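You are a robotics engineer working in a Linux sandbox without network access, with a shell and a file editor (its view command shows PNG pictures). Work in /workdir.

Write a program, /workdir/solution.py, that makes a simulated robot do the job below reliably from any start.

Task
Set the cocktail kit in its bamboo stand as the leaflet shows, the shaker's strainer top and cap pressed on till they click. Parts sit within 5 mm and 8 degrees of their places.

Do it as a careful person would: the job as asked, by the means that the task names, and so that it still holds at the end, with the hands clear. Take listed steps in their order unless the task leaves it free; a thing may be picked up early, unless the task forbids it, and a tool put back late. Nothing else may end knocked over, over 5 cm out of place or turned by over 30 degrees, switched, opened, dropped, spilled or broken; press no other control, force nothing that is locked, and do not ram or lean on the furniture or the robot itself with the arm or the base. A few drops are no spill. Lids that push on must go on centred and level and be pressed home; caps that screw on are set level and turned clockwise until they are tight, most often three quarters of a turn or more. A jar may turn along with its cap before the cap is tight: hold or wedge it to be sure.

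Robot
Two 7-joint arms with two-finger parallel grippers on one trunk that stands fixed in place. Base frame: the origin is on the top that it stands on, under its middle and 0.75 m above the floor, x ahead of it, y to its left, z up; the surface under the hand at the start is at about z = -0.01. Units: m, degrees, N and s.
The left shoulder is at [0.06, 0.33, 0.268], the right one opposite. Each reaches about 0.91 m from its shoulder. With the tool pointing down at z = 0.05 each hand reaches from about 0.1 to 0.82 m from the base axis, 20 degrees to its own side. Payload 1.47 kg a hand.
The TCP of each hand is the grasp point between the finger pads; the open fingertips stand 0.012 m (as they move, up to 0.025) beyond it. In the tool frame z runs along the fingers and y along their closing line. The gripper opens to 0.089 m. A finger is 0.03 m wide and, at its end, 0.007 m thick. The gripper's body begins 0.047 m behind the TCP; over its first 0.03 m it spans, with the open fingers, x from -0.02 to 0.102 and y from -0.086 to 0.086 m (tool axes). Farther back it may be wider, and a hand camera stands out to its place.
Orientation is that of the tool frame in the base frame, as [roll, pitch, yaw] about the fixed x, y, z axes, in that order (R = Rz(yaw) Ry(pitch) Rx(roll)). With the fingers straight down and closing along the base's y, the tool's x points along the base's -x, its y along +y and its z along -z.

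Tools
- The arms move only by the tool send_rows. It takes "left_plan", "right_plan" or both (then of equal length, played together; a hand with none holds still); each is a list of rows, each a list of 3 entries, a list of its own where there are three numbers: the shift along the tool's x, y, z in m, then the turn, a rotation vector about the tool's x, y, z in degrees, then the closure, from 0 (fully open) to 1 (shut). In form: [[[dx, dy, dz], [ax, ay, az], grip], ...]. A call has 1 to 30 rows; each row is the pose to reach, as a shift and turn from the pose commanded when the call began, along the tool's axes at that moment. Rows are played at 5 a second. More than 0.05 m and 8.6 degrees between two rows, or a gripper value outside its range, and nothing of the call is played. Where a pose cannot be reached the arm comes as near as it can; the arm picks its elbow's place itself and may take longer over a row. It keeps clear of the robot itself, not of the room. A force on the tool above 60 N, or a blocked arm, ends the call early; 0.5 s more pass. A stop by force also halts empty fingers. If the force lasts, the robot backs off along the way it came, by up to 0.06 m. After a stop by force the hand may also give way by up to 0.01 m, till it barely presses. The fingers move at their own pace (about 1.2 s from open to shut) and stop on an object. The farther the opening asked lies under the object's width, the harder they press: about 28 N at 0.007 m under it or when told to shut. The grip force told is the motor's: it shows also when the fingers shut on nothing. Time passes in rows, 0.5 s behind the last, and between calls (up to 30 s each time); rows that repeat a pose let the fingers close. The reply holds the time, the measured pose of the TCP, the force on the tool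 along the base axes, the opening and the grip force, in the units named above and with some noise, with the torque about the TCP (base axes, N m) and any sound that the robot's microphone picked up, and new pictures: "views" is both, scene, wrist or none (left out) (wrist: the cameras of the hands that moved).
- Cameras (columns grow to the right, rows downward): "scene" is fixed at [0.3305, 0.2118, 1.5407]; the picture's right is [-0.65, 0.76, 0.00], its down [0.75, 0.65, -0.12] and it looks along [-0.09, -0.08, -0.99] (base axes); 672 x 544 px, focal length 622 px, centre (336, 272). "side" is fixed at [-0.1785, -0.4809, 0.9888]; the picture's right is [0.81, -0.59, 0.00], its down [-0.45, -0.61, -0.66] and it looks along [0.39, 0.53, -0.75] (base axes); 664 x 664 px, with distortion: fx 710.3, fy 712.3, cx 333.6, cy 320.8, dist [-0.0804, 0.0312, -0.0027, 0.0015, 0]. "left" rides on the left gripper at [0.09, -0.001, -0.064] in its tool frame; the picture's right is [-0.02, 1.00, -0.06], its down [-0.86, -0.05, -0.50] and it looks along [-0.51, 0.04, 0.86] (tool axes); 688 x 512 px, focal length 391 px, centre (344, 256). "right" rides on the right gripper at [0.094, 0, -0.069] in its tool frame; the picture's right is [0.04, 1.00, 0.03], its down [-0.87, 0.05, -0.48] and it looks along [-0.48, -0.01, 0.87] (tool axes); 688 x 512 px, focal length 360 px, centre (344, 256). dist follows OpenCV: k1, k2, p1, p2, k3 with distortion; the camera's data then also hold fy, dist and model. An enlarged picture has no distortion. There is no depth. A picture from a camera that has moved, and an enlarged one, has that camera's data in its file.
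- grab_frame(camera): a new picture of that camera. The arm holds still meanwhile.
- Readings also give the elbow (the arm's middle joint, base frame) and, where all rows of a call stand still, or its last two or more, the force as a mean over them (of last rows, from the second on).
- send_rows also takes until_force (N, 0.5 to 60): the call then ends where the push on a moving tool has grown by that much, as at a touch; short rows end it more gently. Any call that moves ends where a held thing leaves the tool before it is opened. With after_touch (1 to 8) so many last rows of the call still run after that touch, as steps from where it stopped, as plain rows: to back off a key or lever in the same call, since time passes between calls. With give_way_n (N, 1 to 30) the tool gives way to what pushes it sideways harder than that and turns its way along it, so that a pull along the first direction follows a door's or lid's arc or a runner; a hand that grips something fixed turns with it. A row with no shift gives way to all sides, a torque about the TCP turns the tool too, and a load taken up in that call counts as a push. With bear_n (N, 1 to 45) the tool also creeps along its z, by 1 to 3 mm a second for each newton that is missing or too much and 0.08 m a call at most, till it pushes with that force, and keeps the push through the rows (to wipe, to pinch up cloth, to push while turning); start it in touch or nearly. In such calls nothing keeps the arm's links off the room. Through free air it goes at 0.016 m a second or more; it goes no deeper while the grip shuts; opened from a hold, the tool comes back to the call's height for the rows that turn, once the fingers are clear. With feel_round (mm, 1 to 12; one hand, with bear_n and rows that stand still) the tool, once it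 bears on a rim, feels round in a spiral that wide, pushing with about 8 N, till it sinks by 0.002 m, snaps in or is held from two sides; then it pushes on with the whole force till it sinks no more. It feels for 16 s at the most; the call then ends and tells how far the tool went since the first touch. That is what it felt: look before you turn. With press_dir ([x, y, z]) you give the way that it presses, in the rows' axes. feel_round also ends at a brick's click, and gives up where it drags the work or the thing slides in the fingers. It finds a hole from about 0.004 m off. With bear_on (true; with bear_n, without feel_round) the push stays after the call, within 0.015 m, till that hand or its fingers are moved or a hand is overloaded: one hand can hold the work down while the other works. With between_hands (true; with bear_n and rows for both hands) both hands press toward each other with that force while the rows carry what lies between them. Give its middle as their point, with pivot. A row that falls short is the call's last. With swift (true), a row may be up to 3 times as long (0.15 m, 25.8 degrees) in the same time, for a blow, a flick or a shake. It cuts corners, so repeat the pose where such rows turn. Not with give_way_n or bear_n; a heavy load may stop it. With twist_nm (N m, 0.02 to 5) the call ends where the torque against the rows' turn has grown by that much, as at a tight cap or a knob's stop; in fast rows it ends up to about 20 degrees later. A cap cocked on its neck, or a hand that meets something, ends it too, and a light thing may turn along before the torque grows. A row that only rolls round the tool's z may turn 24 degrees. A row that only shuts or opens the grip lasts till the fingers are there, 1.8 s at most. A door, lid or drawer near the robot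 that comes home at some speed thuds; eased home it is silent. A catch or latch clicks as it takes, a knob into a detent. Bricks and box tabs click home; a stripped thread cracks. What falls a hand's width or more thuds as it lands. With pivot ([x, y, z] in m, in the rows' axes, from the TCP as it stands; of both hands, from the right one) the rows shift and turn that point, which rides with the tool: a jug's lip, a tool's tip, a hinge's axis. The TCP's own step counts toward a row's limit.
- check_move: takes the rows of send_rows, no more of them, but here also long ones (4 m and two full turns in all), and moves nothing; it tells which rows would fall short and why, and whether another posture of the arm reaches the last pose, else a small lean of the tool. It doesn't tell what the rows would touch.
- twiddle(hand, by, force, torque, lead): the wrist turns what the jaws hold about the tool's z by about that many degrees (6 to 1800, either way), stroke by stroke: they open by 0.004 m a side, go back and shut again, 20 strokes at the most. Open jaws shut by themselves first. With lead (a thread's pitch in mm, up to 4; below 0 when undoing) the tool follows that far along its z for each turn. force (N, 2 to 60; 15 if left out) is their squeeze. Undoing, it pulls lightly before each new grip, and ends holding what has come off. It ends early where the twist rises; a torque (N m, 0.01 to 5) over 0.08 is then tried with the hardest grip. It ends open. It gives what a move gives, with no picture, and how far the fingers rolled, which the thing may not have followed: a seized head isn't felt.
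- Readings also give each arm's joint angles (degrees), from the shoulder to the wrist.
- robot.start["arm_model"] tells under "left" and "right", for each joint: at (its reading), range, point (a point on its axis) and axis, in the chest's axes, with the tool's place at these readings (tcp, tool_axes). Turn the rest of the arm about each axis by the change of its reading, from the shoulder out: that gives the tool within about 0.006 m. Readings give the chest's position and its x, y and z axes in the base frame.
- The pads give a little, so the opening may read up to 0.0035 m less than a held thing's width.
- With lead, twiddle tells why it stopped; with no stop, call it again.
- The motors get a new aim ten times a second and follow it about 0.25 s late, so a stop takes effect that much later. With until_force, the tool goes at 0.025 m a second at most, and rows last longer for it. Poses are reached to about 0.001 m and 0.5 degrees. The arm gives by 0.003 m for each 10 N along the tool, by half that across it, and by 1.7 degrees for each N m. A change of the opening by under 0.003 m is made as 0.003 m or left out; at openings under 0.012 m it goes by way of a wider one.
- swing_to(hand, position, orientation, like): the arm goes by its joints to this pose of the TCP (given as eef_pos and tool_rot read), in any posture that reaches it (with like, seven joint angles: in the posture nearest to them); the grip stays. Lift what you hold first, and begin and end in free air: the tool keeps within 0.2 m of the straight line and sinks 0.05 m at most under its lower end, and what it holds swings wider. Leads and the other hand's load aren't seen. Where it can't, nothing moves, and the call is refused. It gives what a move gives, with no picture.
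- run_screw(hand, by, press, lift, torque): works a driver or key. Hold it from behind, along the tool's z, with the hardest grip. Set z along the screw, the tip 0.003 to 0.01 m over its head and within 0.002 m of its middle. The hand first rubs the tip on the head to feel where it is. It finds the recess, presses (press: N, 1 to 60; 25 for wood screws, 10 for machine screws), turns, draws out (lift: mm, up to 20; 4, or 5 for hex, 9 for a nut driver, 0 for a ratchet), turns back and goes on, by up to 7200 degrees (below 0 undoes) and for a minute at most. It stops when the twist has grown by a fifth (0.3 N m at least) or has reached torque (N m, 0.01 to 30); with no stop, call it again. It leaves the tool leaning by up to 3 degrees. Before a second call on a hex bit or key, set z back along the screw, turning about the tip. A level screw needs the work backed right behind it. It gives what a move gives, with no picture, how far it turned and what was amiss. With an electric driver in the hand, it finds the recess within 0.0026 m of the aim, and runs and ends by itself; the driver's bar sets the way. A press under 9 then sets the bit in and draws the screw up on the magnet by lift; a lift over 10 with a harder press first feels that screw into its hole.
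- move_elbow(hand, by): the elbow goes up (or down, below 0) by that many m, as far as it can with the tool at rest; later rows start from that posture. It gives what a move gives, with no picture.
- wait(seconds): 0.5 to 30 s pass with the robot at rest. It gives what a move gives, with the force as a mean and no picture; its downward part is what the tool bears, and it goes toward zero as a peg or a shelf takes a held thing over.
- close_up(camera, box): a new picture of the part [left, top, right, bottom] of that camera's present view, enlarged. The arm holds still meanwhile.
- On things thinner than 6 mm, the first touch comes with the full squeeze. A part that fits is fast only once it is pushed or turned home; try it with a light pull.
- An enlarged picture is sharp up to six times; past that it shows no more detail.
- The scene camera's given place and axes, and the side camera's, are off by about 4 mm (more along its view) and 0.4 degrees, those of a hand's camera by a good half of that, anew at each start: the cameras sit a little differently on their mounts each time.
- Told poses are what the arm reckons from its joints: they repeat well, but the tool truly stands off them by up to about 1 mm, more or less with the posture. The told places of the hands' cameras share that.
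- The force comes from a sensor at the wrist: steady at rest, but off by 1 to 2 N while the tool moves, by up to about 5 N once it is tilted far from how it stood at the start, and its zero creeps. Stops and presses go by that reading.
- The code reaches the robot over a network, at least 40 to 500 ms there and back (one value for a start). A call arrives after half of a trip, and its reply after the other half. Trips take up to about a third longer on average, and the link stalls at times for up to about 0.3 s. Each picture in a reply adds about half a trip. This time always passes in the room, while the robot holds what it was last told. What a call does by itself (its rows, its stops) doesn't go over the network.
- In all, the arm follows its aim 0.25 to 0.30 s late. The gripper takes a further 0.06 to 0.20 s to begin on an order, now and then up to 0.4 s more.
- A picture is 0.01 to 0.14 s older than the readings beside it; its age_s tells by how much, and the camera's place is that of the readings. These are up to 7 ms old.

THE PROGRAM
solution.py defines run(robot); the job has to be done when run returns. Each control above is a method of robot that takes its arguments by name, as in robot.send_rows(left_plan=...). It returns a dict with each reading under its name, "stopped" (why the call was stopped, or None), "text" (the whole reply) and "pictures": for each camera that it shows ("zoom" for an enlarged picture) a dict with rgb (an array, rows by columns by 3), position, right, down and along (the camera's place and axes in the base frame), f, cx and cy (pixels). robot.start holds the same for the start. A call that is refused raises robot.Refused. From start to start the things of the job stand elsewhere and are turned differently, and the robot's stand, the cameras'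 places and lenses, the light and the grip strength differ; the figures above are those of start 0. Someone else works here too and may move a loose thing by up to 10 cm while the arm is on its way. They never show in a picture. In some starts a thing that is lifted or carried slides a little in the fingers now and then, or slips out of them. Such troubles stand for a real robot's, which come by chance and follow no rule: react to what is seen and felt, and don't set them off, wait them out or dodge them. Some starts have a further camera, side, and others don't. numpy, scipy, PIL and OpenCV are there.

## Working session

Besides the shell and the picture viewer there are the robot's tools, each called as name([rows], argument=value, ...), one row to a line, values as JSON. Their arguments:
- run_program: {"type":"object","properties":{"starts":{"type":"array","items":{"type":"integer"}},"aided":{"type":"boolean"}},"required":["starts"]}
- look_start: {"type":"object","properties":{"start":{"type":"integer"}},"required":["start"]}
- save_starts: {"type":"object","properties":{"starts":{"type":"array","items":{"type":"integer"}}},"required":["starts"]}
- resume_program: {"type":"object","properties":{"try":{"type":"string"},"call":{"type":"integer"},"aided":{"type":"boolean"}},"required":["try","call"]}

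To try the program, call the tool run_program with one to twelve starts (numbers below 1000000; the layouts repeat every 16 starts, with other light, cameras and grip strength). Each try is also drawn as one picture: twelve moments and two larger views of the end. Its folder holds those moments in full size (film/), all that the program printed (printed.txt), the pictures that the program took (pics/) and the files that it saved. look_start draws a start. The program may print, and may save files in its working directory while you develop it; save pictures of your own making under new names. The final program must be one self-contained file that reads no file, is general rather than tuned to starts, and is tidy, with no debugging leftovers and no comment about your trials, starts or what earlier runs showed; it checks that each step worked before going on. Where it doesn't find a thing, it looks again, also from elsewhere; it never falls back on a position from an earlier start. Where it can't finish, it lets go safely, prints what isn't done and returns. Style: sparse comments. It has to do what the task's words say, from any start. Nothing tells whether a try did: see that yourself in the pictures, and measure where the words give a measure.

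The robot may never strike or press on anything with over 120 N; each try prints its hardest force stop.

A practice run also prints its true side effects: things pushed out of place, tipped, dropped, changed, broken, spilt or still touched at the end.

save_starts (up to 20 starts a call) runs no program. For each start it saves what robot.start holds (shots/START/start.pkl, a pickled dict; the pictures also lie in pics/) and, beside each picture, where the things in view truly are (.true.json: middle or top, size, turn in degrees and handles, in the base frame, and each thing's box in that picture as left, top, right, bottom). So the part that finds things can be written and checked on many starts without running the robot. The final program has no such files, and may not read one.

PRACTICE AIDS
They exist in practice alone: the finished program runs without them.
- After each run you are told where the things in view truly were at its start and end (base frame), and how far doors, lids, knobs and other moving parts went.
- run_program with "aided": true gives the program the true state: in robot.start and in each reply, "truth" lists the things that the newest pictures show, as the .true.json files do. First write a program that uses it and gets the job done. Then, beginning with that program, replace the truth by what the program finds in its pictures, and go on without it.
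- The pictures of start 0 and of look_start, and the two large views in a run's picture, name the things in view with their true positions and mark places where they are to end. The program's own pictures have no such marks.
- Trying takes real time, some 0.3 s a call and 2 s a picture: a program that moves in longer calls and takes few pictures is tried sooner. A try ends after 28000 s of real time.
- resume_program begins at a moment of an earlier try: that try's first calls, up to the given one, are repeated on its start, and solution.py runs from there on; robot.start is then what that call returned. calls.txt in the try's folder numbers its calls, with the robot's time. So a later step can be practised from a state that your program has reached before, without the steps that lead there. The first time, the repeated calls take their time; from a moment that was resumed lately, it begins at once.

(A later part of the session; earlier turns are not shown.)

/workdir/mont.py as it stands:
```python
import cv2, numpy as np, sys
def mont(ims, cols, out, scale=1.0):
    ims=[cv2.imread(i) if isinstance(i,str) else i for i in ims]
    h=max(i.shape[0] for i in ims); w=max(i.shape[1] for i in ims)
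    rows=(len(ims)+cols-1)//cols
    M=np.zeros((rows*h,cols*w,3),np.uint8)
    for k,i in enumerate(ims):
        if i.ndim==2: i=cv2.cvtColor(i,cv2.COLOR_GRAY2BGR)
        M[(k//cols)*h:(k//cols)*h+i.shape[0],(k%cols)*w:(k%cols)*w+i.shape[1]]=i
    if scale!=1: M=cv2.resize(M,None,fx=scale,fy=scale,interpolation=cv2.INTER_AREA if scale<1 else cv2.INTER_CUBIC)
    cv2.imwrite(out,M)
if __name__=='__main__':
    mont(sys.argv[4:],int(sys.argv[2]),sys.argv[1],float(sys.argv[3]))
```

```bash
cd /workdir && cat src/m_job.py; cat exp/devhooks.py exp/e5.py build.py
```

```text
# ------------------------------------------------------------------ the job

HOVER = 0.004


class Hold:
    """A part in a hand."""

    def __init__(self, part, scale, arm, grasp):
        self.part, self.scale, self.arm, self.grasp = part, scale, arm, grasp
        self.pads = apply(inverse(grasp.pose), grasp.point)
        arm.load = grasp.load(self.thing)

    @property
    def thing(self):
        return Thing(self.part.shape, self.arm.pose @ inverse(self.grasp.pose), self.scale)

    def refit(self, views, room, pushed=0.0):
        """Finds how the part now sits in the fingers; it may have been pushed that far up through them."""
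        thing, pivot = self.thing, apply(self.arm.pose, self.pads)
        (x, y, z), axis = self.arm.pose[:3, :3].T, thing.pose[:3, 2]
        twists = [y * 2 * DEG, np.cross(y, axis) * 1.2 * DEG] + [axis * 2 * DEG] * (thing.shape in (STRAINER, OPENER))
        ways = freedom([x * 0.002, z * 0.002, y * MM], twists)

        def attempt(slide, swivel):
            guess = moved(thing.at(shifted(thing.pose, axis * slide)), vec(0, 0, 0, *(y * swivel), 0), pivot)
            fit = Fit(guess, views, ways, pivot, room=room)
            fit.bonus = 0.04 * (slide == swivel == 0)
            return fit

        fit = best_fit(attempt(0.006 * k, 0) for k in range(-2, 2 + round(pushed / 0.006)))
        if not is_seen(fit):
            fit = best_fit([fit] + [attempt(0.009 * k, a * DEG) for k in (-2, -1, 0) for a in range(-42, 43, 7)])
        fit = Fit(fit.thing, views, ways, pivot, 1, room)
        note("  in hand", fit.scores.values(), apply(inverse(thing.pose), fit.thing.point(self.grasp.point / self.scale)) * 1e3 - self.grasp.point * 1e3, gap(thing.pose, fit.thing.pose)[1] / DEG)  #DEV
        keep(self.part.name, views, fit.thing)  #DEV
        if fit.score < 0.4:
            return False
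        self.grasp.pose = inverse(fit.thing.pose) @ self.arm.pose
        self.arm.load = self.grasp.load(thing)
        return True


class Job(Scout):
    """Sets the parts in their places, and sets right what goes wrong."""

    def __init__(self, robot):
        super().__init__(robot)
        self.hold = None

    def grip(self, arm, grasp):
        self.rig.set_opening(arm, max(grasp.width - 0.012, 0))
        note("  width", arm.width, grasp.width)  #DEV
        if not max(grasp.width - 0.0055, 0.0012) < arm.width < grasp.width + 0.003:
            raise Failed("the fingers did not close on it")

    def confirm(self, shape, hand):
        """Measures a loose thing from close by."""
        thing, room = self.things[shape], self.room(shape)
        ways = on_table(0.002, 0, 0.5 * MM) if thing.is_round else on_table(0.002, DEG, 0.5 * MM)
        for camera in (hand, *self.rig.fixed):
            view = self.rig.look(camera, thing.corners(0.012))
            fit = Fit(thing, [view], ways, room=room)
            note("  before grasp", camera, fit.score, fit.share, (fit.thing.middle - thing.middle) * 1e3)  #DEV
            keep(shape.name, [view], fit.thing)  #DEV
            if fit.share > 0.25:
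                if fit.score < 0.48:
                    raise Failed("it is not where it was")
                self.things[shape] = fit.thing
                break
        return self.things[shape]

    def take(self, part):
        shape, thing = part.shape, self.things[part.shape]
        way, taken = self.planner.transfer(part, thing, part.seated(self.things[part.base]),
                                           self.obstacles(), self.obstacles(shape))
        arm, grasp, relative = way.arm, way.grasp, inverse(thing.pose) @ way.pose
        note("take", part.name, arm.hand, grasp, taken)  #DEV
        self.rig.set_opening(arm, grasp.opening)
        self.enter(way)
        thing = self.confirm(shape, arm.hand)
        self.rig.glide(arm, pick_track(thing.pose @ relative)[1])
        thing = self.confirm(shape, arm.hand)
        _, near, goal, _, lifted = pick_track(thing.pose @ relative)
        self.rig.glide(arm, near, backed(goal, -0.004 * grasp.scrapes), step=0.004, until_force=4 if grasp.scrapes else 6)
        if gap(arm.pose, goal)[0] > 0.004:
            raise Failed("the fingers met something")
        self.grip(arm, grasp)
        self.hold = Hold(part, thing.scale, arm, grasp)
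        self.rig.snapped = False
        del self.things[shape]
        self.rig.glide(arm, backed(arm.aim, 0, 0.004), backed(arm.aim, 0, 0.012), lifted, step=0.015)
        if taken:
            self.hand_over(self.hold, taken)

    def hand_over(self, hold, taken):
        ways = None
        for _ in range(4):
            ways = ways or self.planner.handover(hold.arm, hold.grasp, taken, hold.thing, self.obstacles())
        if ways is None:
            raise Failed("found no place to hand it over")
        giver, taker = ways[0].arm, ways[1].arm
        self.rig.set_opening(taker, taken.opening + 0.012)
        self.enter(ways[0])
        self.travel(taker, ways[1].postures[0])
        self.rig.wait(0.5)
        seen = hold.refit([self.rig.look(hand, hold.thing.corners(0.02)) for hand in HANDS], None)
        goal = hold.thing.pose @ taken.pose
        if not seen or ball_gap(place_balls(goal, taker.hand_balls(taken.widths)), giver.balls()) < 0.002:
            raise Failed("it has slid too far to be handed over")
        self.rig.glide(taker, backed(goal, 0.05))
        self.rig.glide(taker, goal, step=0.004, until_force=6)
        if gap(taker.pose, goal)[0] > 0.004:
            raise Failed("the fingers met something")
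        self.grip(taker, taken)
        giver.load = NO_BALLS
        self.hold = Hold(hold.part, hold.scale, taker, taken)
        self.rig.set_opening(giver, hold.grasp.opening)
        self.steer(giver, backed(giver.aim, 0.12))

    def bring(self, hold):
        """Carries the part over its place, with the other hand's camera watching; gives its spin there."""
        part, arm, base = hold.part, hold.arm, self.things[hold.part.base]
        way = None
        for _ in range(3):
            way = way or self.planner.place(arm, hold.grasp, part, part.seated(base), self.obstacles())
        if way is None:
            raise Failed("found no way to its place")
        self.enter(way)
        mouth = part.above(base, 0)[:3, 3]
        own = unit(((way.pose @ arm.mount)[:3, 3] - mouth) * (1, 1, 0))
        marks = np.array([mouth + heading(a) * 0.012 + EZ * z for a in range(6) for z in (0.002, 0.02)])
        self.watch(self.mate(arm), marks, lambda d: 3 * (unit(d * (1, 1, 0)) @ own) ** 2 + d[2] + RANDOM.uniform(0, 0.3),
                   arm.bulk(way.postures[2:], NO_BALLS))
        return inverse(part.seated(base).pose) @ way.pose @ inverse(hold.grasp.pose)

    def measure(self, hold, pushed):
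        """Measures the held part against its opening; tells whether it was seen."""
        part, thing, base = hold.part, hold.thing, self.things[hold.part.base]
        mouth = part.above(base, 0)[:3, 3]
        points = np.vstack([thing.corners(0.015), thing.corners() + EZ * pushed, mouth + 0.045 * CROSS])
        views = self.look_at_stand(points, mouth, [thing])
        if part.base is not STAND and not pushed:
            fit = Fit(base, views, on_table(1.5 * MM, 0, MM, 0.6 * DEG), mouth, room=self.room(part.base, extra=[thing]))
            note("  base", fit.scores.values(), fit.steps)  #DEV
            if fit.score > 0.4:
                self.things[part.base] = fit.thing
        return hold.refit(views, self.room(), pushed)

    def insert(self, hold, tool_at):
        """Lowers the part into its opening, and feels for that if the part meets the rim."""
        arm, part = hold.arm, hold.part

        def outside():
            return part.offset(hold.thing, self.things[part.base])[2] > -0.0025

        if outside():
            self.rig.glide(arm, tool_at(HOVER - MM), tool_at(-0.006), step=MM, until_force=4)
        if outside():
            note("  blocked", part.offset(hold.thing, self.things[part.base]) * 1e3)  #DEV
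            self.rig.rows(arm, [arm.aim] * 3, bear_n=7, feel_round=3, press_dir=(-arm.aim[2, :3]).tolist())
            missed = outside()
            note("  felt", part.offset(hold.thing, self.things[part.base]) * 1e3, arm.force)  #DEV
            self.rig.glide(arm, backed(arm.aim, 0, 0.55 * MM * max(arm.force[2], 0)))
            arm.aim = arm.pose
            if missed:
                return
        self.rig.glide(arm, tool_at(-part.depth * hold.scale - 0.008), step=0.0025, until_force=5)
        note("  sunk", part.offset(hold.thing, self.things[part.base]) * 1e3 / hold.scale, arm.force)  #DEV

    def lower(self, hold, spin):
        """Looks and moves by turns till the part is seen deep in its opening; tells whether it is."""
        part, arm, planned, pushed = hold.part, hold.arm, hold.grasp.pose, 0.0
        depth = part.depth * hold.scale

        def tool_at(height):
            return part.above(self.things[part.base], height) @ spin @ hold.grasp.pose

        for _ in range(10):
            if not self.measure(hold, pushed):
                return False
            *aside, height = part.offset(hold.thing, self.things[part.base])
            lean = gap(arm.pose, tool_at(height))[1]
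            note("  at", vec(*aside, height) * 1e3, lean / DEG)  #DEV
            if height < -0.55 * depth:
                return True
            if np.dot(gap(planned, hold.grasp.pose), (1, 0.06)) > 0.007:
                planned = hold.grasp.pose
                if not follow(arm, [place_track(tool_at(-depth), depth)[1:]], self.obstacles(), self.mate(arm).bulk(),
                              hold.grasp.widths, start=arm.q):
                    return False
            if height < -0.0025 or not pushed and height < 2 * HOVER and norm(aside) < 0.002 and lean < 2 * DEG:
                self.insert(hold, tool_at)
                pushed = depth + 0.008
            else:
                lifted = backed(arm.aim, 0, max(2 * HOVER - height, 0))
                self.rig.glide(arm, lifted, tool_at(max(height - 0.02, 2 * HOVER)), tool_at(HOVER + 0.005),
                               tool_at(HOVER + MM), tool_at(HOVER), step=0.015)
                pushed = 0.0
        return False

    def seat(self, hold):
        for _ in range(3):
            try:
                if self.lower(hold, self.bring(hold)):
                    break
                self.lift_out(hold)
            except Shifted:
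                self.lift_out(hold)
                self.look_again(self.things[STAND].middle)
        else:
            raise Failed("it did not go in")
        self.things[hold.part.shape] = hold.thing
        self.let_go(hold.arm)
        self.check(hold.part)

    def lift_out(self, hold):
        height = hold.part.offset(hold.thing, self.things[hold.part.base])[2]
        self.steer(hold.arm, backed(hold.arm.aim, 0, np.clip(0.06 - height, 0, 0.1)))

    def let_go(self, arm):
        """Opens the fingers, at first only a little so that a tall part can settle, and backs away."""
        arm.load, width = NO_BALLS, arm.width
        self.rig.set_opening(arm, width + 0.004)
        self.rig.set_opening(arm, width + SPARE)
        self.steer(arm, *place_track(arm.aim, 0)[-2:])

    def check(self, part):
        seated = part.seated(self.things[part.base])
        views = self.look_at_stand(seated.corners(0.03), seated.middle)
        fit = best_fit(self.fits_in_place(part, views))
        keep("check", views, fit.thing)  #DEV
        self.things[part.shape] = fit.thing
        note("  check", fit.scores.values(), part.offset(fit.thing, self.things[part.base]) * 1e3 / seated.scale, between(fit.thing.pose[:3, 2], EZ) / DEG, tell(self, part))  #DEV
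        if fit.score < 0.48 or not self.sits(part):
            raise Failed("it is not seen in its place")

    def press(self, part):
        """Presses a lid with the fingertips, harder step by step, till it clicks."""
        thing = self.things[part.shape]
        grasp = Grasp(Grip([part.shape.length / MM], 4, reach=18), 0, thing.scale, EX, 0, 1)
        way = self.planner.touch(grasp, spins(thing.pose, ROUND) @ grasp.pose, self.obstacles(part.shape))
        arm = way.arm
        self.rig.set_opening(arm, grasp.width)
        self.enter(way)
        self.rig.glide(arm, backed(way.pose, 0.03), backed(way.pose, 0.006))
        zero = arm.force
        self.rig.glide(arm, backed(way.pose, -0.002), step=0.0015)
        for _ in range(24):
            drift = arm.pose[:3, 3] - way.pose[:3, 3]
            if self.rig.snapped or norm(arm.force - zero) > 51 or norm(drift) > 0.008:
                break
            self.rig.glide(arm, shifted(arm.aim, -0.0025 * EZ - drift * (1, 1, 0)), step=MM)
        note("  pressed", drift * 1e3, arm.force - zero)  #DEV
        self.rig.glide(arm, way.pose, backed(way.pose, 0.07), step=0.012)
        if not self.rig.snapped:
            raise Failed("it did not click")

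    def square(self, part):
        """Turns the spoon's bowl square to the stand by pinching its faces."""
        seated = part.seated(self.things[STAND])
        grasp = Grasp(Grip([193], 5.5, offset=2), 0, seated.scale, EX, 0, 1)
        grasp.widths.append(0.04)
        way = self.planner.touch(grasp, seated.pose @ spins(grasp.pose, 2), self.obstacles(part.shape))
        self.rig.set_opening(way.arm, grasp.widths[-1])
        self.enter(way)
        self.rig.glide(way.arm, backed(way.pose, 0.05))
        if self.rig.glide(way.arm, way.pose, step=0.005, until_force=5)["stopped"]:
            raise Failed("the fingers met something")
        self.grip(way.arm, grasp)
        self.let_go(way.arm)
        self.check(part)

    def put_down(self, hold):
        self.lift_out(hold)
        way = self.planner.lay(hold.arm, hold.grasp, hold.thing, self.things[TABLE], self.obstacles())
        self.enter(way)
        self.rig.glide(hold.arm, backed(way.pose, 0, 0.03))
        self.rig.glide(hold.arm, backed(way.pose, 0, -0.01), step=0.003, until_force=4)
        self.let_go(hold.arm)

    def free_hands(self):
        """Sets down what is held and takes the hands clear; gives where the part last was, if it was in a hand."""
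        hold, self.hold = self.hold, None
        last = hold and hold.thing.middle
        for arm in sorted(self.arms.values(), key=lambda arm: len(arm.load)):
            for _ in range(3):
                try:
                    if len(arm.load):
                        self.put_down(hold)
                        last = hold.thing.middle
                    elif arm.gaps(arm.q, self.obstacles(), self.mate(arm).bulk())[0, [0, 3]].min() < 0.025:
                        self.let_go(arm)
                    break
                except Failed:
                    last = hold and hold.thing.middle
        self.rig.wait(2)
        return last

    def install(self, part):
        """Sets one part; tells whether it is done."""
        near = None
        for _ in range(6):
            try:
                if part.shape not in self.things:
                    self.refind(part.shape, near)
                if not self.sits(part):
                    self.take(part)
                    self.seat(self.hold)
                self.hold = None
                if part.base is not STAND and not self.rig.snapped:
                    self.press(part)
                if part.shape is SPOON:
                    self.square(part)
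                return True
            except Failed as trouble:
                note("TROUBLE", part.name, trouble)  #DEV
                print(f"The {part.name}: {trouble}.")
                near = self.free_hands()
                if part.shape in self.things:
                    near = self.things.pop(part.shape).middle
        return False

    def inspect(self):
        """The parts that a last look finds out of their places."""
        stand = self.things[STAND]
        points = np.vstack([stand.corners(), stand.corners() + 0.18 * EZ])
        views = self.look_round(stand.middle + 0.05 * CROSS + 0.12 * EZ, points, (0.38,))
        self.review(views)
        for part in filter(self.sits, PARTS):
            fit = best_fit(self.fits_in_place(part, views, DOUBT))
            note("inspect", part.name, fit.score, fit.share, part.offset(fit.thing, self.things[part.base]) * 1e3, tell(self, part))  #DEV
            if fit.share > 0.3 and fit.score < 0.4:
                del self.things[part.shape]
        return [part for part in PARTS if not self.sits(part)]


def run(robot):
    job, undone = Job(robot), list(PARTS)
    try:
        job.survey()
        for _ in range(2):
            for part in list(undone):
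                if PART_OF.get(part.base) not in undone and job.install(part):
                    undone.remove(part)
            astray = job.inspect()
            undone = [part for part in PARTS if part in undone or part in astray]
            if not undone:
                break
    except Failed as trouble:
        print(f"Stopped: {trouble}.")
        job.free_hands()
    print("Not done: " + ", ".join(part.name for part in undone) if undone else "The kit is set.")
import time, pickle, traceback, os
np.set_printoptions(precision=2,suppress=True,linewidth=200)
_LOG=[None,0,0.0,0]
def _fmt(a):
    if isinstance(a,float): return '%.4g'%a
    if type(a).__name__=='dict_values': return str(np.array(list(a)))
    if isinstance(a,Grasp):
        c=apply(inverse(a.pose),a.point)
        return 'h%d w%.1f a%d%s pad(%d,%d)'%(a.point[2]*1e3+.5,a.width*1e3,between(a.pose[:3,2],-EZ)/DEG+.5,'+' if a.pose[2,0]<=1e-6 else '-',c[0]*1e3,(fingertip(a.width)-c[2])*1e3)
    return str(a)
def note(*a):
    if _LOG[0] is None: _LOG[0]=open('notes.txt','w',buffering=1)
    _LOG[0].write('[%d %.0f] '%(_LOG[1],_LOG[2])+' '.join(map(_fmt,a))+'\n')
def keep(tag,views,*things):
    ims=[]
    for v in views:
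        if v is None: continue
        im=v.rgb[:,:,::-1].copy()
        for th in things:
            P,_=th.edges(v.eye)
            for p,k in zip(v.project(P),v.shows(P)):
                if abs(p).max()<5000: cv2.circle(im,(int(round(p[0]*8)),int(round(p[1]*8))),8,(0,255,0) if k else (0,0,255),-1,cv2.LINE_AA,3)
        ims.append(im)
    if ims:
        h=max(i.shape[0] for i in ims); _LOG[3]+=1
        cv2.imwrite('k%03d_%03d_%s.jpg'%(_LOG[1],_LOG[3],tag.split()[-1]),np.hstack([np.pad(i,((0,h-i.shape[0]),(0,0),(0,0))) for i in ims]))
class Recorder:
    def __init__(s,robot):
        s.r=robot; s.start=robot.start; s.Refused=robot.Refused; s.f=open('rec.pkl','wb'); s.truth={}
        s.dump('start',{},robot.start)
    def dump(s,n,k,r):
        if isinstance(r,dict):
            for t in r.get('truth') or []: s.truth[t['name']]=t
            r=dict(r); r['pictures']={c:{a:b for a,b in p.items() if a!='rgb'} for c,p in (r.get('pictures') or {}).items()}
        pickle.dump((n,k,r),s.f); s.f.flush()
    def __getattr__(s,n):
        def f(**k):
            _LOG[1]+=1
            try: r=getattr(s.r,n)(**k)
            except s.Refused as e: s.dump(n,k,str(e)); raise
            _LOG[2]=r.get('clock',_LOG[2]); s.dump(n,k,r)
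            extra=[l for l in r['text'].splitlines() if not l.startswith(('clock','left','right','chest','stopped'))]
            if r.get('stopped') or (extra and not r.get('pictures')): note('    !',n,(r.get('stopped') or '')[:110],' | '.join(extra)[:400])
            return r
        return f
NAMES={'bamboo stand':STAND,'shaker tin':TIN,'strainer top':TOP,'shaker cap':CAP,'copper jigger':JIGGER,'muddler':MUDDLER,'bar spoon':SPOON,'cocktail strainer':STRAINER,'flat bottle opener':OPENER,'tool rest':REST,'leaflet':LEAFLET}
def true_thing(truth,n):
    t=truth[n]; s=truth['bamboo stand']['size'][0]/0.28 if n!='leaflet' else t['size'][0]/0.42; sh=NAMES[n]
    R=turn(EZ*t['yaw']*DEG)
    if t['tilt']>45: R=R@turn(EX*-math.pi/2)
    return Thing(sh,pose(np.array(t['centre'])-R@sh.middle*s,R),s)
def tell(job,part):
    tr=job.rig.robot.truth; n=[k for k in NAMES if NAMES[k] is part.shape][0]
    if n not in tr: return ''
    s=tr['bamboo stand']; t=tr[n]; k=s['size'][0]/0.28
    return 'TRUE %s yaw %d tilt %d'%(apply(inverse(upright(s['centre'],s['yaw']*DEG)),t['centre'])*1e3/k,wrap((t['yaw']-s['yaw'])*DEG)/DEG,t['tilt'])
_run=run
def run(robot):
    try: _run(Recorder(robot))
    except Exception: note(traceback.format_exc()); raise
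#!/usr/bin/env python3
"""build.py [dev|final] [extra files...]: concatenates src into solution.py"""
import sys,glob,re
mode=sys.argv[1] if len(sys.argv)>1 else 'dev'
text=''.join(open(f).read() for f in sorted(glob.glob('/workdir/src/*.py')))
if mode=='final':
    text=''.join(l for l in text.splitlines(True) if '#DEV' not in l)
else:
    text+='\n\n'+open('/workdir/exp/devhooks.py').read()
    for f in sys.argv[2:]: text+='\n\n'+open(f).read()
open('/workdir/solution.py','w').write(text)
compile(text,'solution.py','exec'); print(len(text.splitlines()),'lines')
```

```bash
cd /workdir && python3 build.py dev exp/e5.py && cat exp/t9.py && cat dev.py | head -80
```

```text
2243 lines
from dev import *
import dev
def layout(n):
    start=pickle.load(open(f'shots/{n}/start.pkl','rb')); truth={}
    for k in (n,n+16):
        for f in glob.glob(f'shots/{k}/pics/*.true.json'):
            d=json.load(open(f))
            for t in (d if isinstance(d,list) else d['things']): truth.setdefault(t['name'],t)
    return start,truth
def gd(g,s):
    c=apply(inverse(g.pose),g.point)
    return 'h%d w%d a%d%s pad(%d,%d)'%(g.point[2]*1e3/s+.5,g.width*1e3,between(g.pose[:3,2],-EZ)/DEG+.5,'+' if g.pose[2,0]<=1e-6 else '-',c[0]*1e3,(fingertip(g.width)-c[2])*1e3)
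if __name__=='__main__':
  N=[]; dev.note=lambda *a:N.append('%s %.1f'%a)
  for n in map(int,sys.argv[1:]):
    start,truth=layout(n)
    arms={h:Arm(start,h) for h in HANDS}
    for a in arms.values(): a.q=PARKS[0]
    things={NAMES[k]:true_thing(truth,k) for k in truth if k in NAMES}
    floor=things[STAND].pose[2,3]
    room=lambda *w:Room(floor,[s for k,t in things.items() if k not in w for s in t.solids()])
    print('layout',n); P=Planner(arms); line_=''
    for p in PARTS:
        goal=p.seated(things[p.base]); t=time.time(); N.clear()
        try:
            w,tk=P.transfer(p,things[p.shape],goal,room(),room(p.shape))
            if float(N[0].split()[1])>2.9: print('  %-18s %.1fs'%(p.name,time.time()-t),N,w.arm.hand,gd(w.grasp,goal.scale),'-> '+gd(tk,goal.scale) if tk else '')
        except Failed as e: print('  FAILED',e,time.time()-t)
        things[p.shape]=goal
import sys,glob,pickle,json,time
sys.path.insert(0,'/workdir')
import numpy as np, cv2
from mont import mont
np.set_printoptions(precision=4,suppress=True,linewidth=200)
for _f in sorted(glob.glob('/workdir/src/*.py')): exec(compile(open(_f).read(),_f,'exec'))
def mkview(d):
    v=View.__new__(View); v.__dict__.update(d); return v
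def load(run):
    truth,log=pickle.load(open(f'/workdir/runs/{run}/log.pkl','rb'))
    return truth,[(t,mkview(d)) for t,d in log]
def bgr(v): return v.rgb[:,:,::-1].copy()
def label(im,t): cv2.putText(im,str(t),(5,22),0,0.7,(0,255,255),2); return im
def rect(v,O,U,V,ur,vr,s,ppm=5,grid=10,gain=1.0):
    u=np.arange(ur[0],ur[1],1/ppm); w=np.arange(vr[1],vr[0],-1/ppm)
    P=np.array(O)+(u[None,:,None]*np.array(U)+w[:,None,None]*np.array(V))*1e-3*s
    px=v.project(P).astype(np.float32)
    im=cv2.remap(bgr(v),px[...,0],px[...,1],cv2.INTER_CUBIC)
    im=np.clip(im*float(gain),0,255).astype(np.uint8)
    if grid:
        for a in range(-500,500,grid):
            for b in range(-500,500,grid):
                if ur[0]<=a<=ur[1] and vr[0]<=b<=vr[1]: cv2.drawMarker(im,(int((a-ur[0])*ppm),int((vr[1]-b)*ppm)),(0,255,0),cv2.MARKER_CROSS,5 if a and b else 11)
            cv2.putText(im,str(a),(int((a-ur[0])*ppm)-10,10),0,0.35,(0,255,255)); cv2.putText(im,str(a),(0,int((vr[1]-a)*ppm)+3),0,0.35,(0,255,255))
    return im
def stack(rows,out):
    R=[]
    for r in rows:
        h=max(i.shape[0] for i in r); R.append(np.hstack([np.pad(i,((0,h-i.shape[0]),(0,0),(0,0))) for i in r]))
    w=max(i.shape[1] for i in R); cv2.imwrite(out,np.vstack([np.pad(i,((0,0),(0,w-i.shape[1]),(0,0))) for i in R]))
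NAMES={'bamboo stand':STAND,'shaker tin':TIN,'strainer top':TOP,'shaker cap':CAP,'copper jigger':JIGGER,'muddler':MUDDLER,'bar spoon':SPOON,'cocktail strainer':STRAINER,'flat bottle opener':OPENER}
for _n,_k in (('tool rest','REST'),('leaflet','LEAFLET')):
    if _k in globals(): NAMES[_n]=globals()[_k]
def true_thing(truth,n):
    t=truth[n]; s=truth['bamboo stand']['size'][0]/0.28 if n!='leaflet' else t['size'][0]/0.42; sh=NAMES[n]
    R=turn(EZ*t['yaw']*DEG)
    if t['tilt']>45: R=R@turn(EZ*math.pi)@turn(EX*-math.pi/2)@turn(EX*0) ; R=turn(EZ*math.pi)@R
    return Thing(sh,pose(np.array(t['centre'])-R@sh.middle*s,R),s)
def draw(v,things,im=None,col=(0,255,0)):
    im=bgr(v) if im is None else im
    for th in things:
        P,_=th.edges(v.eye); sh=v.shows(P)
        for p,k in zip(v.project(P),sh):
            if abs(p).max()<5000: cv2.circle(im,(int(round(p[0]*8)),int(round(p[1]*8))),7,col if k else (0,0,255),-1,cv2.LINE_AA,3)
    return im
def crop(v,th,im,size=330,m=0.008):
    p=v.project(th.corners(m)); lo=np.clip(p.min(0),0,v.size-2).astype(int); hi=np.clip(p.max(0),lo+2,v.size).astype(int)
    c=im[lo[1]:hi[1],lo[0]:hi[0]]; k=size/max(c.shape[:2])
    return cv2.resize(c,(max(1,int(c.shape[1]*k)),max(1,int(c.shape[0]*k))),interpolation=cv2.INTER_AREA if k<1 else cv2.INTER_CUBIC)
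def note(*a): print(*a)
def loadcal(run):
    truth,L=load(run); SP,s,F,P=pickle.load(open(f'runs/{run}/cal.pkl','rb'))
    for t,v in L: v.pose=v.told@F.get(v.camera,np.eye(4))
    return truth,L,Thing(STAND,SP,s),{n:Thing(NAMES[n],p,s) for n,p in P.items()}
def survey(n): return load(('010' if n<28 else '011')+f'_start{n}')
def keep(*a): pass
```

run_program(starts=[100,101,102,103])

```text
start 100: the program ran to its end; ended at 499 s after 332 calls; force stops 0; side effects: none; picture: runs/012_start100/film.png
truly, at the start (base frame, m): bamboo stand middle [0.252, 0.083, 0.023], turned -9.0 degrees; shaker tin middle [0.436, 0.3, 0.051], turned -96.0 degrees; copper jigger middle [0.344, 0.296, 0.042], turned -43.0 degrees; muddler middle [0.326, -0.159, 0.022], turned -128.0 degrees; bar spoon middle [0.304, -0.206, 0.015], turned -128.0 degrees; cocktail strainer middle [0.26, -0.261, 0.019], turned -128.0 degrees; flat bottle opener middle [0.208, -0.318, 0.014], turned -142.0 degrees; strainer top middle [0.287, 0.431, 0.025], turned -69.0 degrees; shaker cap middle [0.23, 0.227, 0.011], turned -51.0 degrees; tool rest middle [0.272, -0.246, 0.01], turned -128.0 degrees; leaflet middle [0.628, 0.29, 0.14], turned -96.0 degrees
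truly, at the end (base frame, m): bamboo stand middle [0.252, 0.083, 0.023], turned -9.0 degrees; shaker tin middle [0.159, 0.098, 0.068], turned -129.0 degrees; copper jigger middle [0.227, 0.061, 0.076], turned -30.0 degrees; muddler middle [0.235, 0.115, 0.097], turned 88.0 degrees; bar spoon middle [0.284, 0.109, 0.113], turned -9.0 degrees; cocktail strainer middle [0.348, 0.091, 0.087], turned -9.0 degrees; flat bottle opener middle [0.318, 0.047, 0.092], turned -9.0 degrees; strainer top middle [0.159, 0.098, 0.137], turned -124.0 degrees; shaker cap middle [0.159, 0.098, 0.161], turned -31.0 degrees
The kit is set.

start 101: the program ran to its end; ended at 907 s after 470 calls; force stops 0; side effects: none; picture: runs/012_start101/film.png
truly, at the start (base frame, m): bamboo stand middle [0.23, 0.118, 0.018], turned 178.0 degrees; shaker tin middle [0.469, 0.121, 0.047], turned 119.0 degrees; copper jigger middle [0.574, 0.192, 0.039], turned -85.0 degrees; muddler middle [0.282, -0.088, 0.017], turned -102.0 degrees; bar spoon middle [0.283, -0.143, 0.01], turned -102.0 degrees; cocktail strainer middle [0.257, -0.218, 0.014], turned -87.0 degrees; flat bottle opener middle [0.246, -0.307, 0.009], turned -119.0 degrees; strainer top middle [0.221, 0.324, 0.02], turned -126.0 degrees; shaker cap middle [0.317, 0.285, 0.005], turned -27.0 degrees; tool rest middle [0.271, -0.196, 0.005], turned -102.0 degrees; leaflet middle [0.658, 0.439, 0.117], turned -92.0 degrees
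truly, at the end (base frame, m): bamboo stand middle [0.23, 0.118, 0.018], turned 178.0 degrees; shaker tin middle [0.33, 0.115, 0.066], turned 98.0 degrees; copper jigger middle [0.254, 0.144, 0.074], turned -43.0 degrees; muddler middle [0.252, 0.087, 0.097], turned 4.0 degrees; bar spoon middle [0.197, 0.092, 0.113], turned 178.0 degrees; cocktail strainer middle [0.129, 0.099, 0.085], turned 178.0 degrees; flat bottle opener middle [0.156, 0.148, 0.092], turned 178.0 degrees; strainer top middle [0.33, 0.115, 0.139], turned -105.0 degrees; shaker cap middle [0.33, 0.115, 0.164], turned -73.0 degrees
The kit is set.

start 102: the program ran to its end; ended at 558 s after 380 calls; force stops 0; side effects: none; picture: runs/012_start102/film.png
truly, at the start (base frame, m): bamboo stand middle [0.227, -0.027, 0.014], turned 60.0 degrees; shaker tin middle [0.404, 0.106, 0.042], turned 42.0 degrees; copper jigger middle [0.298, 0.222, 0.034], turned 172.0 degrees; muddler middle [0.252, -0.256, 0.014], turned -68.0 degrees; bar spoon middle [0.282, -0.298, 0.007], turned -68.0 degrees; cocktail strainer middle [0.306, -0.356, 0.011], turned -73.0 degrees; flat bottle opener middle [0.35, -0.434, 0.006], turned -73.0 degrees; strainer top middle [0.112, 0.204, 0.016], turned 75.0 degrees; shaker cap middle [0.367, 0.325, 0.003], turned -95.0 degrees; leaflet middle [0.596, 0.251, 0.131], turned -94.0 degrees; tool rest middle [0.3, -0.344, 0.002], turned -68.0 degrees
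truly, at the end (base frame, m): bamboo stand middle [0.227, -0.027, 0.014], turned 60.0 degrees; shaker tin middle [0.181, -0.107, 0.059], turned -101.0 degrees; copper jigger middle [0.237, -0.058, 0.066], turned -60.0 degrees; muddler middle [0.192, -0.032, 0.087], turned -136.0 degrees; bar spoon middle [0.219, 0.01, 0.102], turned 60.0 degrees; cocktail strainer middle [0.253, 0.063, 0.077], turned 60.0 degrees; flat bottle opener middle [0.285, 0.019, 0.082], turned 60.0 degrees; strainer top middle [0.181, -0.107, 0.126], turned 157.0 degrees; shaker cap middle [0.181, -0.107, 0.149], turned -81.0 degrees
The kit is set.

start 103: the program ran to its end; ended at 600 s after 373 calls; force stops 0; side effects: none; picture: runs/012_start103/film.png
truly, at the start (base frame, m): bamboo stand middle [0.301, -0.007, 0.017], turned -45.0 degrees; shaker tin middle [0.22, 0.42, 0.044], turned -33.0 degrees; copper jigger middle [0.194, 0.278, 0.036], turned 5.0 degrees; muddler middle [0.229, -0.189, 0.016], turned -69.0 degrees; bar spoon middle [0.257, -0.23, 0.01], turned -69.0 degrees; cocktail strainer middle [0.282, -0.297, 0.014], turned -84.0 degrees; flat bottle opener middle [0.299, -0.368, 0.009], turned -83.0 degrees; strainer top middle [0.356, 0.334, 0.019], turned -17.0 degrees; shaker cap middle [0.244, 0.188, 0.006], turned 179.0 degrees; leaflet middle [0.624, 0.232, 0.131], turned -91.0 degrees; tool rest middle [0.273, -0.276, 0.005], turned -69.0 degrees
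truly, at the end (base frame, m): bamboo stand middle [0.301, -0.007, 0.017], turned -45.0 degrees; shaker tin middle [0.24, 0.057, 0.061], turned -78.0 degrees; copper jigger middle [0.268, -0.009, 0.068], turned -38.0 degrees; muddler middle [0.306, 0.027, 0.088], turned 142.0 degrees; bar spoon middle [0.338, -0.01, 0.103], turned -45.0 degrees; cocktail strainer middle [0.379, -0.056, 0.078], turned -45.0 degrees; flat bottle opener middle [0.33, -0.074, 0.084], turned -45.0 degrees; strainer top middle [0.24, 0.057, 0.127], turned -63.0 degrees; shaker cap middle [0.24, 0.057, 0.149], turned 157.0 degrees
The shaker tin: it is not where it was.
The kit is set.
```

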